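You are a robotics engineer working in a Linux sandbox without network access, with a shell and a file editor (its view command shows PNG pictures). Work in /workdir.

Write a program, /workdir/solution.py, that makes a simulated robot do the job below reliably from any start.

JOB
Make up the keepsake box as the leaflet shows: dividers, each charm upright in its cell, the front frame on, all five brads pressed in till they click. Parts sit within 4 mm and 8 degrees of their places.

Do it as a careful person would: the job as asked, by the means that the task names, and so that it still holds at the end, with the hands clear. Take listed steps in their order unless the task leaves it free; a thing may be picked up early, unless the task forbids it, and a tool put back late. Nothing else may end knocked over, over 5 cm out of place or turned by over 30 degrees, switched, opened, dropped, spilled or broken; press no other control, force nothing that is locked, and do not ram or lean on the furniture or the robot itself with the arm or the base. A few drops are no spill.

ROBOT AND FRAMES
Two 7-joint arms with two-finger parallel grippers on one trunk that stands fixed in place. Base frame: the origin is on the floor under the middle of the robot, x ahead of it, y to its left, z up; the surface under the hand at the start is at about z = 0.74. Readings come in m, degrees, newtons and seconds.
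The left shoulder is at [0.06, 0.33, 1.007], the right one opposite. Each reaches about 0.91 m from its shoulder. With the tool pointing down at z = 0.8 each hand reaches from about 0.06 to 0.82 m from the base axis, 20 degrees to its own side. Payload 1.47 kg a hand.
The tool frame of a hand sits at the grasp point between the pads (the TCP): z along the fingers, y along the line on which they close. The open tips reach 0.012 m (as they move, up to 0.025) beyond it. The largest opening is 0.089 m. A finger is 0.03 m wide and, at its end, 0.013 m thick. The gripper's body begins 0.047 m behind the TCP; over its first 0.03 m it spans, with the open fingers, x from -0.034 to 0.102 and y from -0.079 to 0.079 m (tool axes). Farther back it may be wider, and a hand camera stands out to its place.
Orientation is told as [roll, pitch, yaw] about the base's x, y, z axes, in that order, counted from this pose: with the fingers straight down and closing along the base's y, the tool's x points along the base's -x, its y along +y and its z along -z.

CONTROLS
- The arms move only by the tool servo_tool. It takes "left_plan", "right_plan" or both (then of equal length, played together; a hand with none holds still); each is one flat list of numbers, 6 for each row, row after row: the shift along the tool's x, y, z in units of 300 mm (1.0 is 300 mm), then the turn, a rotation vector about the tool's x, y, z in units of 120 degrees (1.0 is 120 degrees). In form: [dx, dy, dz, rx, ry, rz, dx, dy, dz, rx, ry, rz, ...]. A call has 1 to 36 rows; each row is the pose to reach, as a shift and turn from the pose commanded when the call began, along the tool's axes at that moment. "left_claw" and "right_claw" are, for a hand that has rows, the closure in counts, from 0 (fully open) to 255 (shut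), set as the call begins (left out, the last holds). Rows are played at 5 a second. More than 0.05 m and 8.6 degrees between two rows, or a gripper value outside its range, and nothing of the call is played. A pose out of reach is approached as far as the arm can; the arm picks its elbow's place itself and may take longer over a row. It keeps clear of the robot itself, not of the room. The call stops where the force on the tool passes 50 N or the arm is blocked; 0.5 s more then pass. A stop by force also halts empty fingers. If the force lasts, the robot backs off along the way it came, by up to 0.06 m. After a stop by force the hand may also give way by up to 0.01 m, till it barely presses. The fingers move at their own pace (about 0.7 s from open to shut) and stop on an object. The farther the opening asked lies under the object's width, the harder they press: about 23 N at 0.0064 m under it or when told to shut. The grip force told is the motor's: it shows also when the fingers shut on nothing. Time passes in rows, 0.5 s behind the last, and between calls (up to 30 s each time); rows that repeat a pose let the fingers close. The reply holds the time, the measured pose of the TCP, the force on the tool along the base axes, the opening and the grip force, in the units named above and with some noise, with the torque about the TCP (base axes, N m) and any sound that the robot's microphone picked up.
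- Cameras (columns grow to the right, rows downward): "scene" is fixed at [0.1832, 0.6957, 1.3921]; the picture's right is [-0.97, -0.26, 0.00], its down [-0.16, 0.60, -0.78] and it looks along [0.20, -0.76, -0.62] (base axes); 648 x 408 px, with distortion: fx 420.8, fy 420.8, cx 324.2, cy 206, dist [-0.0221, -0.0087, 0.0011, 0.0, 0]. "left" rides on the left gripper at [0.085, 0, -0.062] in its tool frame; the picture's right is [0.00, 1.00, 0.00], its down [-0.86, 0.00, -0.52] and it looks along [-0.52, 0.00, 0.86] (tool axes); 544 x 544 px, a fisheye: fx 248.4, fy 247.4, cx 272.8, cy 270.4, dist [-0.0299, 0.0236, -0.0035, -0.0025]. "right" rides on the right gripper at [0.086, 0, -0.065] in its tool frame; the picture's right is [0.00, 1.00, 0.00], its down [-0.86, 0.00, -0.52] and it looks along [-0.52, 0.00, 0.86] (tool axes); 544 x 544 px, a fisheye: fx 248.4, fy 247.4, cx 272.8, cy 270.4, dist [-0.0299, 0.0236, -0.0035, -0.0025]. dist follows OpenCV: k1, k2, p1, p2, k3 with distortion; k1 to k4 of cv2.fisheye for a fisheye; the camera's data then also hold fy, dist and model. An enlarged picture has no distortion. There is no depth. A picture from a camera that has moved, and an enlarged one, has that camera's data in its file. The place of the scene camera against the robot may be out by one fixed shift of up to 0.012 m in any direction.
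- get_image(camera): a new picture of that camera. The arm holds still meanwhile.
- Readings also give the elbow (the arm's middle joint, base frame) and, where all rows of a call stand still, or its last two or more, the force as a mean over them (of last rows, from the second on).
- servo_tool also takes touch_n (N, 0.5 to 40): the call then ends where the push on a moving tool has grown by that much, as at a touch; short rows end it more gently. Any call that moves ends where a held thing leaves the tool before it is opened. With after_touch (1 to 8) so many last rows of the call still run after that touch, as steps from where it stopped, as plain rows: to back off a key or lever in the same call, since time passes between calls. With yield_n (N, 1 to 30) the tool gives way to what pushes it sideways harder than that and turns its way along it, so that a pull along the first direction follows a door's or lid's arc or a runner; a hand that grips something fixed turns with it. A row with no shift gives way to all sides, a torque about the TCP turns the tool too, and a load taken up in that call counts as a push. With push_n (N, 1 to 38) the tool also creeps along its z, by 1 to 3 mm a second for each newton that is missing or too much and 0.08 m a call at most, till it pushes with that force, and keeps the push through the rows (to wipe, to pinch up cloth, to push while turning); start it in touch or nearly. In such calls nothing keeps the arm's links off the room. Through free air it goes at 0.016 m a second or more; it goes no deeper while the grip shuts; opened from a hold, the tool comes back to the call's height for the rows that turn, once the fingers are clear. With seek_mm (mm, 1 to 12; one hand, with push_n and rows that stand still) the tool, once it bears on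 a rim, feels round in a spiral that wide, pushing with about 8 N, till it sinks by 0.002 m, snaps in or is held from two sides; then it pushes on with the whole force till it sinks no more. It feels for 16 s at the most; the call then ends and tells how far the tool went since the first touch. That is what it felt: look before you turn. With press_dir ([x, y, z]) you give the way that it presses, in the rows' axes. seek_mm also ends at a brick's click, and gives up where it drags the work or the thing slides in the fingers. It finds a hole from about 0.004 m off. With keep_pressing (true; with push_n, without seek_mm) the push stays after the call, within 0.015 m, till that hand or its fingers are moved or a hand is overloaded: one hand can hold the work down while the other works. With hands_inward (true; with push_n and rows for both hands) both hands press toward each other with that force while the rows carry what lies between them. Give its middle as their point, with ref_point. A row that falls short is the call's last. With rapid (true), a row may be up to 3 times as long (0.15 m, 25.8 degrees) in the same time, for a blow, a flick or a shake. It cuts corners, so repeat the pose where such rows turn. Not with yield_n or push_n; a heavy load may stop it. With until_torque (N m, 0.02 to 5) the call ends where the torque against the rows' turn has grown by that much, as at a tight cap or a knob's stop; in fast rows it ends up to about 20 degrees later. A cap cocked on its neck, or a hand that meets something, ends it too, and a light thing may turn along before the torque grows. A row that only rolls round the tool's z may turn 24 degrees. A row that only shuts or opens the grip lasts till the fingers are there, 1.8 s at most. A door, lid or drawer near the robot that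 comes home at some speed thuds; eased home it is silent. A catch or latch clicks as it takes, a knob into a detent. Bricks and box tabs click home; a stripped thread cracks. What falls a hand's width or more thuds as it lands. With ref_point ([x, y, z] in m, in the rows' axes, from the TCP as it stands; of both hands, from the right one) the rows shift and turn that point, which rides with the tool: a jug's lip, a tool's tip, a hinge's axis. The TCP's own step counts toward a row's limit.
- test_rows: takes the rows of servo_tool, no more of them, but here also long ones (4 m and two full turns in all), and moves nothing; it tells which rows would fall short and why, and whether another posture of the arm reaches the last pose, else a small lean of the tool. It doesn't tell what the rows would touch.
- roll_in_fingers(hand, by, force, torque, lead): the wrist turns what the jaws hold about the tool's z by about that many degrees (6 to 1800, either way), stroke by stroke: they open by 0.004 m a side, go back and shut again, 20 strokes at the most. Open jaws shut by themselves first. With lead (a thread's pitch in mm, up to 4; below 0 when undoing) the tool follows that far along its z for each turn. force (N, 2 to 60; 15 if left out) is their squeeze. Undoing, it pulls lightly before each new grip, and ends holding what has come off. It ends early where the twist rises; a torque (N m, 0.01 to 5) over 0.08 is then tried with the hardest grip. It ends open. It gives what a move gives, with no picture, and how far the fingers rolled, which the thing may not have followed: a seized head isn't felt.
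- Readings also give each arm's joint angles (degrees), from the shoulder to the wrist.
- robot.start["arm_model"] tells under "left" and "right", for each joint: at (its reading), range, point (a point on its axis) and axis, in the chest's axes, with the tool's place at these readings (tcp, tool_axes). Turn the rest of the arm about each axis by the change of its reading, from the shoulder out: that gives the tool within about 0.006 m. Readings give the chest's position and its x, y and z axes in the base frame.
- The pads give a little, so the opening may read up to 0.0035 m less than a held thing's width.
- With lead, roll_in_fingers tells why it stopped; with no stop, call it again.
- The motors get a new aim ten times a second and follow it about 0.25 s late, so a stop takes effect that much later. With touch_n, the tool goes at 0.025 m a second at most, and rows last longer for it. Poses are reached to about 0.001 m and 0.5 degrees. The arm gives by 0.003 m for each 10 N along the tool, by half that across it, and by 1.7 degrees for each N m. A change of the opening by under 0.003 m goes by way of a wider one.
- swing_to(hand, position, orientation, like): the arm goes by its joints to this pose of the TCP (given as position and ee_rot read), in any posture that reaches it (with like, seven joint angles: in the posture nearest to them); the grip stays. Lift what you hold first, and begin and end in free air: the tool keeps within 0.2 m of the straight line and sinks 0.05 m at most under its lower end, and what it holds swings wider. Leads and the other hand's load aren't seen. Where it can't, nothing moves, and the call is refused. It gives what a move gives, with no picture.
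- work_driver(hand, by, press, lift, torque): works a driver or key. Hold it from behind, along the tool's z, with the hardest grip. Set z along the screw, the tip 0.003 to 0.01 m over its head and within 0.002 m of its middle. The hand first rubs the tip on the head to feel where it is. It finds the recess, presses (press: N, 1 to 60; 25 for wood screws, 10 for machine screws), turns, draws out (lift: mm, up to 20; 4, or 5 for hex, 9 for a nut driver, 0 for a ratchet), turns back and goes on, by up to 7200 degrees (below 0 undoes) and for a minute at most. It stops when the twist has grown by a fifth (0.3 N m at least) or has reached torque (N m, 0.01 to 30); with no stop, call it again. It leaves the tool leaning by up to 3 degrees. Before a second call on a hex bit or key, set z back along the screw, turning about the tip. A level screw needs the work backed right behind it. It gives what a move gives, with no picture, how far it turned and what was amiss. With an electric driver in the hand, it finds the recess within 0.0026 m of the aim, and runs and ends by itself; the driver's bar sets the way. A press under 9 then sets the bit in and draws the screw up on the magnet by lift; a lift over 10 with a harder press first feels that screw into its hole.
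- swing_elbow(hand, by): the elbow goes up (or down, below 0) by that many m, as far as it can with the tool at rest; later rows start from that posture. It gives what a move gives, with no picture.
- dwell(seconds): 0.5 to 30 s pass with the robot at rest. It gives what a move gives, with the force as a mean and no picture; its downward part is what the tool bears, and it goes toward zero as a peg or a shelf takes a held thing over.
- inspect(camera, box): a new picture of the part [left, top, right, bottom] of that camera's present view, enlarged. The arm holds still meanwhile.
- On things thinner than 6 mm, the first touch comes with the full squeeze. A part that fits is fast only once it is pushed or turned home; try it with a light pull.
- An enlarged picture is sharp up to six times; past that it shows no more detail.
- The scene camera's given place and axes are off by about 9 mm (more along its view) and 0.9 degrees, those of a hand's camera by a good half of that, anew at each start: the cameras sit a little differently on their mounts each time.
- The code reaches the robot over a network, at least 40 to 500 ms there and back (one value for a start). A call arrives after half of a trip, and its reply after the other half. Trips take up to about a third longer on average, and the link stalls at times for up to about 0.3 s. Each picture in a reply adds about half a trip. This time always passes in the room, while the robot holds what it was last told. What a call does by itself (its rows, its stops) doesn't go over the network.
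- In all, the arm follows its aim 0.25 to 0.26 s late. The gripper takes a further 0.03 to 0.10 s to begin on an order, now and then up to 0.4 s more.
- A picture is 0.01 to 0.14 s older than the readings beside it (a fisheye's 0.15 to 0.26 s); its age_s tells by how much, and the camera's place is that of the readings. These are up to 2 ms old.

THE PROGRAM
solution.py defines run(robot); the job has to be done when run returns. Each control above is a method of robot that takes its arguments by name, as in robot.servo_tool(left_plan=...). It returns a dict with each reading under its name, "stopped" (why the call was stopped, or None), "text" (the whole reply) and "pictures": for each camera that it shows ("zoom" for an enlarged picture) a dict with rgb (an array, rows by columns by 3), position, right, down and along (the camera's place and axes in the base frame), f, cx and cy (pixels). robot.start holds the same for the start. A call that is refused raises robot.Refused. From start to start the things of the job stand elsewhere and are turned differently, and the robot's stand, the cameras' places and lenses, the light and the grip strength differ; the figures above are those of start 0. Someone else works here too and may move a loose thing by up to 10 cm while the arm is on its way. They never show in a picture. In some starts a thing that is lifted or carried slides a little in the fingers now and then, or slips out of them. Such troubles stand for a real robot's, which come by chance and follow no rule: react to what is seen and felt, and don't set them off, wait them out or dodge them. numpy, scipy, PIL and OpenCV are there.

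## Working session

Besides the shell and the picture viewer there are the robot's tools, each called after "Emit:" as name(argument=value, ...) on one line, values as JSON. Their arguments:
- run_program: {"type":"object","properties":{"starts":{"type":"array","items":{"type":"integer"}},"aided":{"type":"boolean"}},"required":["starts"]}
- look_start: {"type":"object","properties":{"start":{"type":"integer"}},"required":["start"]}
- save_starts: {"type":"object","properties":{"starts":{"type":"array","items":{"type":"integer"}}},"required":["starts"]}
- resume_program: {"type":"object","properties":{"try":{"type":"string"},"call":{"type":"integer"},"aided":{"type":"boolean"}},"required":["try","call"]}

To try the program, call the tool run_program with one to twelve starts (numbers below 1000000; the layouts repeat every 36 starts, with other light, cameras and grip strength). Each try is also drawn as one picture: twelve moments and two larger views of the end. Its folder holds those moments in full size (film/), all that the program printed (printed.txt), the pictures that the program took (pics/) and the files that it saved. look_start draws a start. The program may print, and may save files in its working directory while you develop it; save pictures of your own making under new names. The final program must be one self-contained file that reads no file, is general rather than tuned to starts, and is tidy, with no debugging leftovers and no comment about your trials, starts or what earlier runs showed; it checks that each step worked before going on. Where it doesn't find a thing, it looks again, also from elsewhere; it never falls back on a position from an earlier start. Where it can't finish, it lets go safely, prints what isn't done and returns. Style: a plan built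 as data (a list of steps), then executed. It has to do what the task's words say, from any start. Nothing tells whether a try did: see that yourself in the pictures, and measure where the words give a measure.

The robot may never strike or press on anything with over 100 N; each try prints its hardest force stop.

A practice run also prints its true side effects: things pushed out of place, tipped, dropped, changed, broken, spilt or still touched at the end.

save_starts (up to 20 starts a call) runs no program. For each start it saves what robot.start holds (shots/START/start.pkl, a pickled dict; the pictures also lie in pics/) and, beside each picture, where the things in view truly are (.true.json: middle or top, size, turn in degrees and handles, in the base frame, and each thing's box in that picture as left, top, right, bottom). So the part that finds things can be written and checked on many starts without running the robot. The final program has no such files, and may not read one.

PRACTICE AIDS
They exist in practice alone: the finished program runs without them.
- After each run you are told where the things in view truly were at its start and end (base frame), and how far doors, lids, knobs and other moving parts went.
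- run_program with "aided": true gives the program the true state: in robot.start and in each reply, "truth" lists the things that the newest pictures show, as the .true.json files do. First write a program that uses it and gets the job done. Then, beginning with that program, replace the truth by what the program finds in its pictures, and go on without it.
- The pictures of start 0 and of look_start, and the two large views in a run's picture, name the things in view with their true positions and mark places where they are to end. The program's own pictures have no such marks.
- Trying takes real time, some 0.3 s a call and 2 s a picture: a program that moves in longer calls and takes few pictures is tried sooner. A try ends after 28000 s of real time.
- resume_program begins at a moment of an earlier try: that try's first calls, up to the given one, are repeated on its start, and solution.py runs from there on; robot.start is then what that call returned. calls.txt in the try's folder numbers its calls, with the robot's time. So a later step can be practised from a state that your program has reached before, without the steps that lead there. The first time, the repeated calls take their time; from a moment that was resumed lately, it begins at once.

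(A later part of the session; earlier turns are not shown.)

```bash
cd /workdir; cat src/d_hand.py src/e_shapes.py
```

```text
@dataclass
class Load:
    """What a hand holds: the part, its pose in the tool frame and the width that is gripped."""
    part: "Part"
    held: np.ndarray
    width: float


class Hand:
    """One arm with its gripper and camera. All hands share one dict of the newest readings."""

    def __init__(self, robot, name, readings):
        self.robot, self.name, self.readings = robot, name, readings
        chest = pose(readings["chest position"], Rotation.from_matrix(np.array(readings["chest axes"]).T).as_matrix())
        self.arm = Kinematics(readings["arm_model"][name], chest)
        self.lens = readings["pictures"][name]
        axes = Rotation.from_matrix(np.array([self.lens[axis] for axis in ("right", "down", "along")]).T).as_matrix()
        self.mount = inverse(self.tool) @ pose(self.lens["position"], axes)
        self.white = np.full(3, 200.0)
        self.aim = self.tool
        self.claw = 0
        self.load = None
        self.clicks = 0

    def read(self, what):
        return self.readings[f"{self.name}_{what}"]

    @property
    def tool(self):
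        return pose(self.read("position")) @ turn("xyz", self.read("ee_rot")) @ TOOL_DOWN

    @property
    def joints(self):
        return np.radians(self.read("joint angles"))

    @property
    def opening(self):
        return self.read("width")

    def balls(self):
        """Balls in the tool frame that stand for the hand, at its present and its ordered opening, and for its load."""
        ordered = np.interp(self.claw, CLAW_COUNTS[::-1], OPENINGS[::-1]) if self.load is None else self.opening
        groups = [balls(width) for width in {self.opening, ordered} for balls in (finger_balls, body_balls)]
        if self.load is not None:
            outline = apply(self.load.held, self.load.part.shape.outline)
            groups.append(np.column_stack([outline, np.zeros(len(outline))]))
        return np.concatenate(groups)

    def call(self, control, **arguments):
        try:
            reply = getattr(self.robot, control)(**arguments)
        except self.robot.Refused as refusal:
            raise Trouble(f"{control} was refused: {refusal}") from None
        self.readings.update(reply)
        self.clicks += "snap" in reply["text"]
        return reply

    def play(self, poses, **options):
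        """Goes through the poses, a row for each. Gives the last reply; its "stopped" tells of a stop."""
        for first in range(0, len(poses), 36):
            plan = []
            for target in poses[first:first + 36]:
                step = inverse(self.aim) @ target
                plan += [*(step[:3, 3] / 0.3), *(Rotation.from_matrix(step[:3, :3]).as_rotvec(degrees=True) / 120)]
            reply = self.call("servo_tool", **{f"{self.name}_plan": [float(value) for value in plan],
                                               f"{self.name}_claw": self.claw}, **options)
            self.aim = self._commanded(poses[first:first + 36], reply["stopped"], "push_n" in options)
            if self.load is not None and self.opening < self.load.width / 2:
                raise Trouble(f"the {self.load.part.kind.name} slipped out of the fingers")
            if reply["stopped"]:
                break
        return reply

    def _commanded(self, poses, stopped, pushed):
        """The pose that the controller holds after a call, from which the next rows count."""
        aim, tool = poses[-1].copy(), self.tool
        if stopped and "measured" in stopped:
            aim = tool
        elif stopped:
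            stretch = [between(a, b, share) for a, b in zip([self.aim, *poses], poses) for share in np.linspace(0, 1, 21)]
            aim = min(stretch, key=lambda option: np.linalg.norm(option[:3, 3] - tool[:3, 3]))
        elif pushed:
            aim[2, 3] = tool[2, 3]
        distance, angle = gap(aim, tool)
        return aim if distance < 6 * MM and angle < 2.5 else tool

    def rows_to(self, target, pace=0.03, start=None):
        start = self.aim if start is None else start
        distance, angle = gap(start, target)
        count = int(max(1, np.ceil(distance / pace), np.ceil(angle / 7)))
        return [between(start, target, (row + 1) / count) for row in range(count)]

    def glide(self, target, pace=0.03, **options):
        """Goes to the pose on a straight line, by the pace each row."""
        return self.play(self.rows_to(target, pace) + [target], **options)

    def settle(self):
        """Lets the hand come to rest in free air, where the pose that it reads is the one commanded."""
        self.play([self.aim])
        distance, angle = gap(self.aim, self.tool)
        if distance > 1.2 * MM or angle > 0.7:
            self.aim = self.tool

    def swing(self, target, joints):
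        angles = Rotation.from_matrix((target @ TOOL_DOWN)[:3, :3]).as_euler("xyz", degrees=True)
        reply = self.call("swing_to", hand=self.name, position=target[:3, 3].tolist(), orientation=angles.tolist(),
                          like=np.degrees(joints).tolist())
        self.aim = self.tool if reply["stopped"] else target
        return reply

    def set_opening(self, opening):
        """Sets the opening that the fingers take with the next rows."""
        self.claw = 255 if opening <= 0 else int(round(np.interp(opening, OPENINGS, CLAW_COUNTS)))

    def grip(self, opening, rows=3):
        self.set_opening(opening)
        return self.play([self.aim] * rows)

    def view_of(self, picture):
        tool = self.tool
        return View(picture, tool, self.mount, self.white, [solid.moved(tool) for solid in hand_blocks(self.opening)])

    def look(self):
        return self.view_of(self.call("get_image", camera=self.name)["pictures"][self.name])

    def look_closely(self, points):
        """An enlarged picture of the part of the view that holds the points."""
        wide = self.view_of(self.lens)
        pixels = wide.project(points)
        low, high = pixels.min(axis=0), pixels.max(axis=0)
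        half = np.clip((high - low).max() / 2 + 8, 45, 170)
        middle = np.clip((low + high) / 2, half + 20, wide.size - half - 20)
        box = [int(value) for value in (*(middle - half), *(middle + half))]
        return self.view_of(self.call("inspect", camera=self.name, box=box)["pictures"]["zoom"])


# ------------------------------------------------------------------------------------------------------------- shapes

class Solid:
    """A convex body, given by its corners."""

    def __init__(self, corners):
        self.corners = np.array(corners, float)
        self.hull = ConvexHull(self.corners)
        self.planes = np.unique(np.round(self.hull.equations, 6), axis=0)
        low, high = self.corners.min(axis=0), self.corners.max(axis=0)
        self.block = Block(pose((low + high) / 2), (high - low) / 2)

    def depth(self, points):
        """How deep the points lie inside; below 0 outside."""
        return -(points @ self.planes[:, :3].T + self.planes[:, 3]).max(axis=-1)

    def hides(self, points, eye):
        outside = points @ self.planes[:, :3].T + self.planes[:, 3]
        closing = (points - eye) @ self.planes[:, :3].T
        share = outside / np.where(np.abs(closing) < 1e-12, 1e-12, closing)
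        enter = np.where(closing > 0, share, 0).max(axis=-1)
        return np.maximum(enter, 0) < np.where(closing < 0, share, 1).min(axis=-1)

    def edges(self, spacing):
        """Samples along the edges: the point, the edge's direction and the normals of the two faces that meet."""
        hull, samples = self.hull, []
        for face, others in enumerate(hull.neighbors):
            for other in others[others > face]:
                first, second = hull.equations[[face, other], :3]
                if first @ second < 0.9999:
                    start, end = hull.points[np.intersect1d(hull.simplices[face], hull.simplices[other])]
                    count = max(int(np.ceil(np.linalg.norm(end - start) / spacing)), 4 * int(spacing > 2 * MM))
                    samples += [(start + (end - start) * (index + 0.5) / count, unit(end - start), first, second)
                                for index in range(count)]
        return np.array(samples)


def cuboid(x, y, z):
    return Solid(block(x, y, z).corners())


def lathe(profile, centre=(0, 0), sides=24):
    """A round body from (radius, height) pairs in millimetres."""
    angles = np.arange(sides) * 2 * np.pi / sides
    return Solid(np.array([(centre[0] + radius * np.cos(angle), centre[1] + radius * np.sin(angle), height)
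                           for radius, height in profile for angle in angles]) * MM)


def ring(outer, inner, z):
    """Four bars round a window; the half sizes and heights are in millimetres."""
    (x, y), (u, v) = outer, inner
    return [cuboid((side * u, side * x), (-y, y), z) for side in (-1, 1)] + [
        cuboid((-u, u), (side * v, side * y), z) for side in (-1, 1)]


class Pinch:
    """The ways to hold a part by one pair of faces: tool poses in its frame, by attitude and by spot on the pads.

    The faces are given by their middle, the way across them (degrees from y), their distance and their size, in
    millimetres. A hold has to cover the least share of what the best one covers."""

    def __init__(self, middle, across, width, size, tilts, least, cost=0.0, clear_of=()):
        self.width = width * MM
        spots = np.array([(x, 0, z) for x in np.linspace(-0.5, 0.5, 9) * size[0]
                          for z in np.linspace(-0.5, 0.5, 21) * size[1]]) * MM
        offsets = np.array([shift(aside * MM, 0, depth * MM) for aside in (0, -5, 5, -10, 10)
                            for depth in np.arange(1.5 - size[1] / 2, size[1] / 2 + 5, 1.5)])
        tips = np.array([turn("y", tilt) @ TOOL_DOWN @ turn("z", flip) for tilt in tilts for flip in (0, 180)])
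        tips = tips[:, None] @ offsets
        on_pad = (spots - tips[:, :, None, :3, 3]) @ tips[:, :, :3, :3]
        share = ((np.abs(on_pad[..., 0]) < 13.5 * MM) & (on_pad[..., 2] < -0.5 * MM)).mean(axis=-1)
        share /= share.max()
        self.tools = pose(np.array(middle) * MM) @ turn("z", across) @ tips @ shift(z=-tip_reach(self.width))
        room = clearance(self.tools, finger_balls(self.width, PICK_PLAY), [solid.block for solid in clear_of])
        excess = 15 * np.abs(offsets[:, 0, 3]) + 100 * np.maximum(offsets[:, 2, 3] - size[1] / 2 * MM, 0)
        self.costs = np.where((share >= least) & (room.reshape(share.shape) > 1 * MM),
                              cost + 1.5 * (1 - share) + excess, np.inf)


@dataclass
class Shape:
    """What a kind of part looks like and how it is handled."""
    solids: list
    pinches: list = ()
    turns: int = 1                  # it looks the same after so many even turns about its z
    rests: list = (np.eye(4),)      # the attitudes in which it lies still
    steady: tuple = (0,)            # those of them in which it can be set down
    drop: float = 0.0               # how far above its place it may be let go
    wobble: float = 15.0            # how far it may lean, in degrees, where it lies on an edge
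    trimmings: list = ()            # further solids, which only hide things
    slides: list = ()               # shifts after which it looks nearly the same
    ends: list = ()                 # points near its ends, each with whether it lies inside
    likeness_turns: int = 2
    holes: np.ndarray = field(default_factory=lambda: np.zeros((0, 3)))
    hole_radius: float = 0.0

    def __post_init__(self):
        self.corners = np.concatenate([solid.corners for solid in self.solids])
        self.middle = (self.corners.min(axis=0) + self.corners.max(axis=0)) / 2
        self.radius = np.linalg.norm(self.corners - self.middle, axis=1).max()
        self.spins = np.array([turn("z", 360 * index / self.turns) for index in range(self.turns)])
        edges = []
        for solid in self.solids:
            samples = solid.edges(max(1.2 * MM, self.radius / 35))
            point, _, first, second = samples.transpose(1, 0, 2)
            probes = point + 0.1 * MM * np.array([first - second, second - first, first + second])
            buried = [(other.depth(probes) > 0).any(axis=0) for other in self.solids if other is not solid]
            edges.append(samples[~np.any(buried, axis=0)] if buried else samples)
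        self.edges = np.concatenate(edges)
        self.outline = np.concatenate([self.edges[::max(1, len(self.edges) // 100), 0],
                                       self.corners[ConvexHull(self.corners).vertices]])

    def blocks(self, place):
        return [solid.block.moved(place) for solid in self.solids]

    def surroundings(self, place, margin):
        """Points that mark out the part, with a margin."""
        corners = apply(place, self.corners)
        return np.concatenate([corners + way * margin for way in (*np.eye(3)[:2], *-np.eye(3)[:2])])

    def sits(self, place, seat):
        """Whether no corner is farther from where the seat puts it than a part that is home can be."""
        misses = np.abs([apply(place @ spin, self.corners) - apply(seat, self.corners) for spin in self.spins])
        return (misses.max(axis=1) < (3.5 * MM, 3.5 * MM, 3 * MM)).all(axis=1).any()

    def resting(self, attitude, point):
        """The pose in which the part has this attitude and lies on a level support, its middle over the point."""
        corners = apply(attitude, self.corners)
        return pose(point - [*apply(attitude, self.middle)[:2], corners[:, 2].min()]) @ attitude


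# ------------------------------------------------------------------------------------------------------------ the kit

BOX_TOP, BOX_FLOOR, FRAME_SEAT, FRAME_TOP = 21 * MM, 5 * MM, 17 * MM, 33 * MM
BOX_HALF = np.array([89, 101]) * MM
CELL_PITCH = np.array([49, 57]) * MM
HOLES = np.array([(82, 0), (82, 94), (82, -94), (-82, 94), (-82, -94)]) * MM
BOX_HOLES = np.column_stack([HOLES, np.full(5, BOX_TOP)])


def box_shape():
    solids = ring(BOX_HALF / MM, (75, 87), (0, 21)) + ring((75, 87), (71, 83), (0, 19))
    return Shape(solids + [cuboid((-71, 71), (-83, 83), (0, 5))], holes=BOX_HOLES, hole_radius=2.3 * MM)


def divider_shape(length, notch, whole, notched, across):
    """A strip on edge: whole over one range of heights, notched over the other. It lies along x, turned by across."""
    stretches = [(-length / 2, -notch - 3), (3 - notch, notch - 3), (notch + 3, length / 2)]
    bars = [cuboid((-length / 2, length / 2), (-2.5, 2.5), whole)] + [cuboid(x, (-2.5, 2.5), notched) for x in stretches]
    spin = turn("z", across)
    pinch = Pinch((0, 0, 9), across, 5, (30, 10), range(-30, 31, 10), least=0.6)
    return Shape([Solid(apply(spin, bar.corners)) for bar in bars], [pinch], turns=2, drop=2 * MM,
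                 rests=[spin @ turn("x", roll) @ inverse(spin) for roll in (0, 90, 45, 135, 180)],
                 slides=[pose(apply(spin, (way * 6 * MM, 0, 0))) for way in (-1, 1)],
                 ends=[(apply(spin, (way * (length / 2 + beyond), 0, 7)) * MM, beyond < 0)
                       for way in (-1, 1) for beyond in (-4, 9)])


def charm_shape():
    plate, stem = cuboid((-20.8, 20.8), (-24.8, 24.8), (0, 3)), cuboid((-13.8, 13.8), (-13.8, 13.8), (3, 23.9))
    tilts = (0, -10, 10, -20, 20, -30, 30, -40, 40, -50, 50, -65, 65, -80, 80)
    pinches = [Pinch((0, 0, 13.5), across, 28, (28, 21), tilts, least=0.22, clear_of=[plate]) for across in (0, 90)]
    pinches += [Pinch((0, 0, 1.5), across, width, (30, 3), (120, 135, 150, 180, 210, 225, 240), least=0.4, cost=2)
                for across, width in ((0, 50), (90, 42))]
    sides = [turn(axis, sign * angle) for axis, angle in (("y", 108), ("x", 118)) for sign in (-1, 1)]
    return Shape([plate, stem], pinches, rests=[np.eye(4), *sides, turn("x", 180)], steady=(0, 1, 2, 3, 4), drop=6 * MM,
                 trimmings=[lathe([(12, 24), (12, 26)], sides=8)])


def frame_shape():
    solids = ring((93.7, 105.7), (70.1, 82.1), (4, 15.9)) + ring((93.7, 105.7), (89.8, 101.8), (0, 4))
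    middles = [((side * 81.9, along, 10), 90) for side in (-1, 1) for along in (-28.5, 28.5)]
    middles += [((along, side * 93.9, 10), 0) for side in (-1, 1) for along in (-24.5, 24.5)]
    pinches = [Pinch(middle, across, 23.8, (30, 12), range(-30, 31, 15), least=0.5) for middle, across in middles]
    return Shape(solids, pinches, drop=6 * MM, holes=np.column_stack([HOLES, np.full(5, 16 * MM)]), hole_radius=3 * MM)


BRAD_TILTS = (-10, -5, 5, 10, *range(-105, 106, 15))


def brad_shape(head, pinches, turns):
    pin = lathe([(2, 0), (2, -18), (1, -20)], sides=12)
    pinches = [*pinches, Pinch((0, 0, -12), 0, 4, (1, 14), range(120, 241, 15), least=0.6, cost=1.5, clear_of=head)]
    return Shape([*head, pin], pinches, turns, rests=[np.eye(4), turn("y", 180), turn("y", 90)], steady=(2,),
                 drop=6 * MM, likeness_turns=turns)


def brass_shape():
    head = lathe([(8.8, 0), (8.8, 7.2), (5, 9.4), (0, 10.2)])
    return brad_shape([head], [Pinch((0, 0, 4.5), 0, 18, (3, 9), BRAD_TILTS, least=0.55)], turns=24)


def flower_shape():
    petals = [lathe([(4.65, 0), (4.65, 8.2), (3.7, 9.4)], apply(turn("z", angle), (8.2, 0, 0))[:2], sides=12)
              for angle in range(0, 360, 60)]
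    pinches = [Pinch((0, 0, 4.5), 0, 23.8, (9, 9), BRAD_TILTS, least=0.5),
               Pinch((0, 0, 4.5), 90, 26, (3, 9), BRAD_TILTS, least=0.6, cost=0.8)]
    return brad_shape([*petals, lathe([(8.5, 0.3), (8.5, 9), (3.5, 11)], sides=12)], pinches, turns=6)


BOX, CHARM, FRAME, BRASS, FLOWER = box_shape(), charm_shape(), frame_shape(), brass_shape(), flower_shape()
LONG = divider_shape(173, 28.5, whole=(0, 7), notched=(7, 14), across=90)
SHORT = divider_shape(149, 24.5, whole=(7, 14), notched=(0, 7), across=0)
STRIP = Shape([cuboid((-12, 12), (-106, 106), (0, 22))], turns=2, wobble=0, slides=[shift(y=-6 * MM), shift(y=6 * MM)])
```

```bash
cd /workdir; cat src/f1_vision.py src/f2_parts.py src/f3_kinds.py
```

```text
# ------------------------------------------------------------------------------------------------------------- seeing

def brightness(rgb):
    return np.log(rgb.astype(np.float32).mean(axis=-1) + 6)


def spot_box(view, height):
    """The rough pose of the box, whose pale rim stands out from the mat on all four sides."""
    chart = Chart(shift(view.eye[0] + 0.1, view.eye[1], height + BOX_TOP), 0.42, 2.5 * MM)
    image = chart.draw(view, brightness(view.rgb))
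    seen = view.shows(chart.points).astype(np.float32)
    half = np.round(BOX_HALF / chart.step).astype(int)
    best = (-np.inf, None)
    for angle in range(-90, 90, 3):
        spin = cv2.getRotationMatrix2D(tuple(map(float, chart.reach[::-1])), -angle, 1)
        turned, valid = (cv2.warpAffine(layer, spin, chart.shape[::-1]) for layer in (image, seen))
        score = 0
        for axis in (0, 1):
            size = (3, half[1 - axis] * 2 // 3)[::1 if axis else -1]
            bands, whole = cv2.blur(turned, size), cv2.blur(valid, size) > 0.8
            for side, along in itertools.product((-1, 1), (-2, 0, 2)):
                def band(layer, outward):
                    return np.roll(layer, (side * (half[axis] + outward), along * half[1 - axis] // 3), (axis, 1 - axis))
                step = np.clip(band(bands, -3) - band(bands, 3), -0.3, 0.3)
                score = score + step * (band(whole, -3) & band(whole, 3))
        cell = np.unravel_index(score.argmax(), score.shape)
        if score[cell] > best[0]:
            offset = (chart.reach - cell) * chart.step
            best = (score[cell], chart.plane @ turn("z", angle) @ shift(*offset, -BOX_TOP))
    return best[1], best[0]


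def hole_centre(view, plane, radius):
    """The pixel of the middle of a dark hole near the plane's origin, or None."""
    chart = Chart(plane, radius + 4 * MM, 0.2 * MM)
    if not view.shows(chart.points[::10, ::10]).all():
        return None
    image = chart.draw(view).mean(axis=-1)
    cells = np.stack(np.indices(chart.shape), axis=-1)
    middle = chart.reach.astype(float)
    for _ in range(5):
        distance = np.linalg.norm(cells - middle, axis=-1) * chart.step
        wood = np.median(image[(distance > radius + 1.2 * MM) & (distance < radius + 2.4 * MM)])
        dark = np.percentile(image[distance < radius], 30)
        if dark > 0.8 * wood:
            return None
        weight = np.clip(((wood - image) / (wood - dark) - 0.25) / 0.4, 0, 1) * (distance < radius + 1.4 * MM)
        middle = (weight[..., None] * cells).sum(axis=(0, 1)) / weight.sum()
    found_radius = np.sqrt(weight.sum() / np.pi) * chart.step
    return view.project(chart.point(middle)) if 0.7 * radius < found_radius < 1.4 * radius else None


def spot_holes(view, guess, holes, radius, slack):
    """Finds a pattern of holes up to the slack from where the guess puts it. Gives {index: pixel}."""
    plane = guess @ shift(z=holes[0, 2])
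    chart = Chart(plane, np.abs(holes[:, :2]).max() * 1.2 + slack + 0.01, 0.6 * MM)
    image = chart.draw(view, brightness(view.rgb))
    size = 2 * int(radius / chart.step * 1.7) + 1
    closed = cv2.morphologyEx(image, cv2.MORPH_CLOSE, cv2.getStructuringElement(cv2.MORPH_ELLIPSE, (size, size)))
    spots = cv2.GaussianBlur(np.minimum(closed - image, 0.6), (0, 0), radius / chart.step * 0.6)
    spots = np.maximum(spots - cv2.blur(spots, (2 * size, 2 * size)), 0) * view.shows(chart.points)
    loose = cv2.dilate(spots, np.ones((3, 3), np.uint8))
    span = int(slack / chart.step)
    give = min(1.0, slack / 0.02)
    best = (-1, None)
    for scale, angle in itertools.product(1 + give * np.linspace(-0.09, 0.09, 13), give * np.linspace(-6, 6, 13)):
        cells = np.round(chart.reach - scale * apply(turn("z", angle), holes)[:, :2] / chart.step).astype(int)
        total = sum(np.sqrt(loose[row - span:row + span + 1, column - span:column + span + 1]) for row, column in cells)
        offset = np.unravel_index(total.argmax(), total.shape)
        if total[offset] > best[0]:
            best = (total[offset], cells + offset - span)
    found = {index: hole_centre(view, pose(chart.point(cell), plane[:3, :3]), radius) for index, cell in enumerate(best[1])}
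    return {index: pixel for index, pixel in found.items() if pixel is not None}


def fit_holes(sightings, guess, holes, doubt, mounted=False):
    """The pose of a pattern of holes from (view, {index: pixel}) pairs; with mounted, the camera's mount as well.

    Gives the pose, the mount and the typical misfit in metres."""
    first_mount = sightings[0][0].mount
    doubt = np.array([*doubt, *([0.012] * 3 + [0.02] * 3 if mounted else [])])

    def misfit(change):
        points = apply(guess @ nudge(change[:6] * doubt[:6]), holes)
        errors = []
        for view, found in sightings:
            if mounted:
                view.remount(first_mount @ nudge(change[6:] * doubt[6:]))
            for index, pixel in found.items():
                metres_a_pixel = np.linalg.norm(points[index] - view.eye) / view.focal[0]
                errors += list((view.project(points[index]) - pixel) * metres_a_pixel / (0.15 * MM))
        return np.array([*errors, *change])

    rough = least_squares(misfit, np.zeros(len(doubt))).x
    change = least_squares(misfit, rough, loss="cauchy", f_scale=3).x
    errors = misfit(change)[:-len(doubt)]
    return guess @ nudge(change[:6] * doubt[:6]), sightings[0][0].mount, np.percentile(np.abs(errors), 75) * 0.15 * MM


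SURE, LIKELY = 0.8, 0.56


@dataclass(frozen=True)
class Colour:
    """Ranges of hue (degrees), of its depth and of brightness, in the terms of tones()."""
    hue: float
    spread: float
    depth: tuple
    light: tuple = (-4, 1)

    def likeness(self, tone):
        light, red, green = np.moveaxis(tone, -1, 0)
        depth = np.hypot(red, green)
        astray = np.abs((np.degrees(np.arctan2(green, red)) - self.hue + 180) % 360 - 180)
        slopes = ((self.spread - astray) / (0.7 * self.spread), (depth - self.depth[0]) / (0.3 * self.depth[0]),
                  (self.depth[1] - depth) / 0.1, np.minimum(light - self.light[0], self.light[1] - light) / 0.3)
        return np.prod([np.clip(0.5 + slope, 0, 1) for slope in slopes], axis=0)


def likeness(colours, tone):
    return np.max([colour.likeness(tone) for colour in colours], axis=0)


@dataclass(eq=False)
class Kind:
    """A kind of part: its shape, the colours that it is known by and its lesser ones."""
    name: str
    shape: Shape
    colours: list
    lesser: list = field(default_factory=list)
    icon: np.ndarray = None
    clicks: bool = False


@dataclass
class Fit:
    """A part's pose, and the share of its edges that the pictures bear out."""
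    place: np.ndarray
    agreement: float


def shadow(shape, place, eye, chart):
    """The cells of a chart that the part covers, as seen from the eye."""
    cover = np.zeros(chart.shape, np.uint8)
    eye = apply(inverse(chart.plane), eye)
    for solid in shape.solids:
        rays = apply(inverse(chart.plane) @ place, solid.corners) - eye
        cells = chart.reach - (eye - rays * eye[2] / rays[:, 2:])[:, :2] / chart.step
        cv2.fillConvexPoly(cover, cv2.convexHull(np.round(16 * cells[:, ::-1]).astype(np.int32)), 1, shift=4)
    return cover


def matches(shape, colours, rest, views, point, reach, known):
    """Slides the part's outline, lying in that way and turned all round, over its colours in the views.

    Known are (shape, pose) pairs whose colour does not count. Gives the chart of the places within reach of the
    point, the poses tried at the point, and a map of scores for each of them."""
    step = max(0.6 * MM, shape.radius / 50, reach / 90)
    band = int(np.ceil(max(4 * MM, shape.radius / 12) / step))
    yaws = np.arange(0, 360 / (shape.likeness_turns if rest[2, 2] ** 2 > 0.9 else 1), min(15, 0.35 / shape.radius))
    places = [shape.resting(turn("z", yaw) @ rest, point) for yaw in yaws]
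    plane = shift(*point[:2], apply(places[0], shape.corners)[:, 2].mean())
    patch, middles = Chart(plane, 1.35 * shape.radius + band * step, step), Chart(plane, reach, step)
    chart = Chart(plane, (patch.reach + middles.reach) * step, step)
    scores = np.zeros((len(places), *middles.shape))
    for view in views:
        image = (likeness(colours, tones(chart.draw(view), view.white)) * view.shows(chart.points)).astype(np.float32)
        for other, place in known:
            image *= 1 - cv2.dilate(shadow(other, place, view.eye, chart), np.ones((3, 3), np.uint8))
        for score, place in zip(scores, places):
            cover = shadow(shape, place, view.eye, patch)
            model = 1.7 * cover - 0.7 * cv2.dilate(cover, np.ones((2 * band + 1,) * 2, np.uint8))
            score += cv2.matchTemplate(image, model.astype(np.float32), cv2.TM_CCORR) / max(cover.sum(), 1) / len(views)
    return middles, places, scores


def candidate(kind, rests, view, point, reach, known, tried):
    """The score and the middle of the likeliest thing of this kind within reach, away from the tried points."""
    best = (0.0, point)
    for rest in rests:
        middles, _, scores = matches(kind.shape, kind.colours, rest, [view], point, reach, known)
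        scores = scores.max(axis=0)
        for spot in tried:
            scores *= np.linalg.norm((middles.points - spot)[..., :2], axis=-1) > 0.015 + kind.shape.radius / 8
        if scores.max() > best[0]:
            best = (scores.max(), middles.point(np.unravel_index(scores.argmax(), scores.shape)))
    return best


def edge_marks(kind, view, place, reach):
    """Looks across each edge that the view should show, as far as the reach, for the nearest step in colour.

    Gives the edge points, the directions across them, how far along those the steps lie and how clear they are."""
    shape, eye = kind.shape, apply(inverse(place), view.eye)
    point, along, first, second = shape.edges.transpose(1, 0, 2)
    sight = unit(eye - point)
    facing = np.sort([(first * sight).sum(axis=1), (second * sight).sum(axis=1)], axis=0)
    rim = (facing[0] < 0) & (facing[1] > 0)
    crease = (facing[0] > 0.12) & ((first * second).sum(axis=1) < 0.5)
    chosen = np.flatnonzero((rim | crease) & (np.abs((along * sight).sum(axis=1)) < 0.93))
    lifted = point[chosen] + 0.2 * MM * (first + second)[chosen]
    hidden = np.any([solid.hides(lifted, eye) for solid in [*shape.solids, *shape.trimmings]], axis=0)
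    chosen = chosen[~hidden & view.shows(apply(place, lifted))]
    across = unit(np.cross(along[chosen], sight[chosen]))
    across *= np.where((across * (first + second)[chosen]).sum(axis=1, keepdims=True) < 0, -1, 1)
    points, across, along = apply(place, point[chosen]), across @ place[:3, :3].T, along[chosen] @ place[:3, :3].T
    if not len(points):
        return points, across, np.zeros(0), np.zeros(0)
    step = max(reach / 12, 0.6 * view.grain(points))
    offsets = np.arange(-17, 18) * step
    probes = points[:, None] + offsets[:, None] * across[:, None]
    rgb = sum(view.sample(view.project(probes + aside * along[:, None])) / 3 for aside in (-0.5 * MM, 0, 0.5 * MM))
    tone = tones(rgb, view.white)
    rise = tone[:, 4:] + tone[:, 3:-1] - tone[:, 1:-3] - tone[:, :-4]
    steep = np.linalg.norm(rise * (0.5, 1.2, 1.2), axis=-1)[:, 1:-1]
    like = likeness(kind.colours + kind.lesser, tone)
    within, beyond, offsets = like[:, :-6], like[:, 6:], offsets[3:-3]
    clear = np.tanh(steep / 0.15) * (0.2 + 0.8 * within) * np.where(rim[chosen, None], 1 - 0.5 * beyond, 0.2 + 0.8 * beyond)
    peaks = (steep[:, 1:-1] >= steep[:, :-2]) & (steep[:, 1:-1] > steep[:, 2:])
    merit = clear[:, 1:-1] * peaks * np.exp(-(offsets[1:-1] / reach) ** 2)
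    rows, best = np.arange(len(points)), merit.argmax(axis=1) + 1
    before, at, after = (steep[rows, best + side] for side in (-1, 0, 1))
    finer = np.clip(0.5 * (after - before) / np.maximum(2 * at - before - after, 1e-6), -0.5, 0.5)
    return points, across, offsets[best] + finer * step, clear[rows, best] * (merit.max(axis=1) > 0)


def fit_edges(kind, views, guess, shifts, turns, reaches=(5, 3.5, 2.5, 1.6, 1, 1), axes=np.eye(3)):
    """Moves the guess till the part's edges lie on those in the views.

    The guess is in doubt by the shifts (millimetres) and turns (degrees), along the given axes or else the base's."""
    place = guess
    doubt = np.concatenate([np.broadcast_to(shifts, 3) * MM, np.radians(np.broadcast_to(turns, 3))])
    prior = np.kron(np.eye(2), axes.T) / doubt[:, None]
    for reach in np.array(reaches) * MM:
        middle = apply(place, kind.shape.middle)
        points, across, offsets, clear = (np.concatenate(part) for part in zip(*(
            edge_marks(kind, view, place, reach) for view in views)))
        slopes = np.hstack([across, np.cross(points - middle, across)])
        moved = np.array([*(middle - apply(guess, kind.shape.middle)),
                          *Rotation.from_matrix(place[:3, :3] @ guess[:3, :3].T).as_rotvec()])
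        change, misses = np.zeros(6), offsets
        for tolerance in (reach, reach / 2, reach / 4):
            weights = clear / (1 + (misses / tolerance) ** 2) ** 2 / (1.5 * reach) ** 2
            change = np.linalg.solve(slopes.T * weights @ slopes + prior.T @ prior,
                                     slopes.T * weights @ offsets - prior.T @ prior @ moved)
            misses = offsets - slopes @ change
        place = pose(middle) @ nudge(change) @ pose(-middle) @ place
    agreement = np.minimum(clear / 0.4, 1) * np.exp(-(misses / (0.6 * MM)) ** 2)
    return Fit(place, agreement.sum() / max(len(agreement), 20))


def icon_likeness(kind, view, place):
    """How like its icon the top of a charm looks, from -1 to 1; nan if the view does not show it."""
    chart = Chart(place @ shift(z=25.5 * MM), 15.5 * MM, 0.25 * MM)
    if apply(inverse(place), view.eye)[2] < 0.06 or view.shows(chart.points[::6, ::6]).mean() < 0.9:
        return np.nan
    image = cv2.blur(chart.draw(view).mean(axis=-1), (8, 8))
    return max(np.corrcoef(image[row:row + 104:8, column:column + 104:8].ravel(), kind.icon.ravel())[0, 1]
               for row in range(6, 23, 2) for column in range(6, 23, 2))


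def holes_likeness(kind, view, place):
    """The share of the part's holes that show where they should; nan if the view does not hold them all."""
    shape = kind.shape
    if not view.shows(apply(place, shape.holes * (1.1, 1.1, 1))).all():
        return np.nan
    return np.mean([hole_centre(view, place @ pose(hole), shape.hole_radius) is not None for hole in shape.holes])


def right_way_round(kind, views, fit):
    """Gives a fit the half turn that its icon or its holes may call for. If neither way suits them, it is void."""
    measure = icon_likeness if kind.icon is not None else holes_likeness
    options = [fit.place, fit.place @ turn("z", 180)]
    scores = np.array([[measure(kind, view, place) for place in options] for view in views])
    scores = scores[np.isfinite(scores).all(axis=1)]
    if not len(scores):
        return fit
    scores = scores.mean(axis=0)
    return Fit(options[scores.argmax()], fit.agreement * (scores.max() > 0.55))


def colour_share(kind, view, place):
    """How much of the part's outline in the view has the colours that it is known by."""
    shape = kind.shape
    chart = Chart(pose(apply(place, shape.middle), view.pose[:3, :3]), 1.3 * shape.radius, shape.radius / 40)
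    inside = (shadow(shape, place, view.eye, chart) > 0) & view.shows(chart.points)
    return likeness(kind.colours, tones(chart.draw(view), view.white))[inside].sum() / max(inside.sum(), 1)


def ends_amiss(kind, views, place):
    """Whether a long part's colour stops short of one of its ends, or goes on beyond it, in all views of that spot."""
    for point, inside in kind.shape.ends:
        point = apply(place, [point])
        coloured = [likeness(kind.colours, tones(view.sample(view.project(point)[None]), view.white)).item() > 0.35
                    for view in views if view.shows(point).all()]
        if coloured and inside not in coloured:
            return True
    return False


def height_over(ground, points):
    """How far the lowest of the points is above the level blocks under them. A pin may stick in a narrow block."""
    least = np.inf
    for solid in ground:
        local = (points - solid.pose[:3, 3]) @ solid.pose[:3, :3]
        heights = local[(np.abs(local[:, :2]) < solid.half[:2]).all(axis=1), 2] - solid.half[2]
        if solid.pose[2, 2] > 0.999:
            least = min([least, *(heights if solid.half[:2].min() > 0.05 else heights[heights > -4 * MM])])
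    return least


def refine(kind, views, guess, ground):
    """Fits a part from a guess. Unless the views clearly say otherwise, it keeps its lean and lies on the ground."""
    shape, finely = kind.shape, (3.5, 2.5, 1.6, 1, 1)
    fit = fit_edges(kind, views, guess, (10, 10, 10 if shape.wobble else 0.3), (0.1, 0.1, 17))
    options = [(0.05, fit)]
    if shape.wobble:
        options.append((0, fit_edges(kind, views, fit.place, 10, (shape.wobble, shape.wobble, 17), finely)))
        height = height_over(ground, apply(fit.place, shape.outline))
        if abs(height) < 15 * MM:
            sight = apply(fit.place, shape.middle) - views[-1].eye
            lowered = pose(-height * sight / sight[2]) @ fit.place
            options.append((0.1, fit_edges(kind, views, lowered, (5, 5, 0.3), (0.1, 0.1, 6), finely)))
    for _, fit in options:
        height = height_over(ground, apply(fit.place, shape.outline))
        fit.agreement -= 10 * max(0.0, height - 3 * MM) + (height < -6 * MM)
    fit = max(options, key=lambda option: option[0] + option[1].agreement)[1]
    if fit.agreement <= 0 or max(colour_share(kind, view, fit.place) for view in views) < 0.2:
        return Fit(fit.place, 0.0)
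    fit.agreement -= 0.6 * ends_amiss(kind, views, fit.place)
    return right_way_round(kind, views, fit) if kind.icon is not None or len(shape.holes) else fit


def guesses(kind, views, point, reach, ground, known):
    """Poses that a part within reach of the point may have: the best upright one, then the others by their score."""
    shape = kind.shape
    around = Chart(pose((*point[:2], 1)), reach, reach / 2).points.reshape(-1, 3)
    broad = [solid for solid in ground if solid.half[:2].min() > 0.05]
    floors = {round(1 - height_over(solids, spot[None]), 3) for spot in around for solids in (broad, ground)} - {-np.inf}
    scored = []
    for rest in shape.rests:
        found = []
        for floor in floors:
            middles, places, scores = matches(shape, kind.colours + kind.lesser, rest, views,
                                              np.array([*point[:2], floor]), reach, known)
            for place, score in zip(places, scores):
                cell = np.unravel_index(score.argmax(), score.shape)
                found.append((score.max(), pose(middles.point(cell) - middles.plane[:3, 3]) @ place))
        distinct = []
        for score, place in sorted(found, key=lambda option: -option[0]):
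            apart = [gap(place, other) for _, other in distinct]
            if score > 0.15 and len(distinct) < 4 and all(distance > 7 * MM or angle > 20 for distance, angle in apart):
                distinct.append((score, place))
        if rest is shape.rests[0]:
            yield from (place for _, place in distinct[:1])
        scored += [(score - 0.03 * rank, place) for rank, (score, place) in enumerate(distinct)]
    ranked = [place for _, place in sorted(scored, key=lambda option: -option[0])]
    yield from ranked[:8]
    for place, way in itertools.product(ranked[:2], range(0, 360, 90) if shape.wobble else ()):
        middle = apply(place, shape.middle)
        yield pose(middle) @ turn("z", way) @ turn("y", shape.wobble) @ turn("z", -way) @ pose(-middle) @ place


def locate(kind, views, point, reach, ground, known=(), hints=()):
    """The best fit for a part that lies within reach of the point; hints are poses to try first."""
    best = Fit(np.eye(4), 0.0)
    views = [view.behind([solid for solid in ground if solid.distance(point) < 0.05 + kind.shape.radius]) for view in views]
    for guess in itertools.chain(hints, guesses(kind, views, point, reach, ground, known)):
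        fit = refine(kind, views, guess, ground)
        if fit.agreement > best.agreement + 0.02:
            best = fit
        if best.agreement > SURE:
            break
    slid = [refine(kind, views, best.place @ slide, ground) for slide in kind.shape.slides if best.agreement > 0.3]
    return max([best, *slid], key=lambda fit: fit.agreement)


PLYWOOD = [Colour(36, 9, (0.22, 0.63), (-4, -0.5)), Colour(43, 6, (0.205, 0.48))]
GOLD, GLARE = Colour(47, 6.5, (0.54, 2)), Colour(57, 9, (0.25, 2), (-0.3, 1))
LONG_DIVIDER, SHORT_DIVIDER = Kind("long divider", LONG, PLYWOOD), Kind("short divider", SHORT, PLYWOOD)
FRONT_FRAME = Kind("front frame", FRAME, [Colour(24, 9, (0.16, 0.55))])
BRAD_STRIP = Kind("brad strip", STRIP, [Colour(38, 5.5, (0.26, 0.54))])
BRASS_BRAD = Kind("brass brad", BRASS, [GOLD, GLARE], clicks=True)
FLOWER_BRAD = Kind("flower brad", FLOWER, [Colour(0, 13, (0.3, 2))], [GOLD, GLARE], clicks=True)
ICONS = """
|             |   .:+*+:.   |             |   :...:     |             |     :+.     |     +:+.    |     ...     |             |
|   .     .   |  .+#####+.  |             |   ++:++.    | .*#*.  +#*: |    .+*+     |    + : +    |     . .     |  .....      |
|     . ..    |  +*******+  |             |  .+***+.    |.####* *####:|   .+###+    |    .: .:    |  .  . .. .  | .+***+..... |
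|    : + :.   | .*********. |         ++*.|  .+****.    |+#####*#####*|  .+#####+   |     .*:     |    .: :.    |:**********+:|
|   .  .  .   | .*********. |:*+.    +#**:|  .+****.    |+###########*|  :*******.  |      *      |   . + * ..  |+***********+|
|     :*:  .  | .****#****. | :###**###*  |   :***+.    |.###########:|  +#######:  |      *      |...:++*++:...|+****##*#***+|
|.:+:.*#*.:+:.| .*#######*. |  :##:**+#:  |   :****::.  | :#########* |  :*******:  |      +      |.    *#*    .|+****#*+*#**+|
|  .  :*:     |  :*#####*:  |   :##++##   |  .*******:  |  :#######*  |  :+******:  |      +      |...:++*++:...|+******+*#**+|
|   .  .  .   |   :*###*:.  |    .*###:   |  :******#:  |   :#####+   |  +*##**#*:  |      +      |  .. * + .   |+****#***#**+|
|   .: + :    |   .++:++.   |      ..     |  :******#:  |    :###+    |  +*##**#*:  |      +      |    .: :.    |+*****###***+|
|    .. .     |    :++*:    |             |  .*****##:  |     :#+     |  :*******:  |     .*      |  . .. .  .  |:***********+|
|   .     .   |    .***.    |             |  .+*****+.  |      +      | .+*****#*:  |     *#      |     . .     | ............|
|             |    .+*+.    |             |   .+**+:.   |             | .********+  |     :+      |     ...     |             |
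"""
WHITE, BLACK = 1, -1


def charm(index, name, colour, ink):
    icon = np.array([[" .:+*#".index(mark) for mark in line.split("|")[index + 1]] for line in ICONS.strip().splitlines()])
    either_way_up = np.array_equal(icon, icon[::-1, ::-1])
    return Kind(f"{name} charm", replace(CHARM, turns=2) if either_way_up else CHARM, [colour], icon=ink * icon)


CHARMS = [charm(index, *looks) for index, looks in enumerate([
    ("snowflake", Colour(-140, 18, (0.22, 2)), WHITE), ("balloon", Colour(49, 8, (0.5, 2)), BLACK),
    ("bird", Colour(100, 26, (0.18, 2)), WHITE), ("cat", Colour(-16, 16, (0.17, 0.5)), BLACK),
    ("heart", Colour(3, 11, (0.42, 2)), WHITE), ("birdcage", Colour(44, 11, (0.125, 0.34)), BLACK),
    ("key", Colour(179, 20, (0.2, 2)), WHITE), ("flower", Colour(-76, 32, (0.15, 2)), WHITE),
    ("camera", Colour(30, 7.5, (0.57, 2)), BLACK)])]
```

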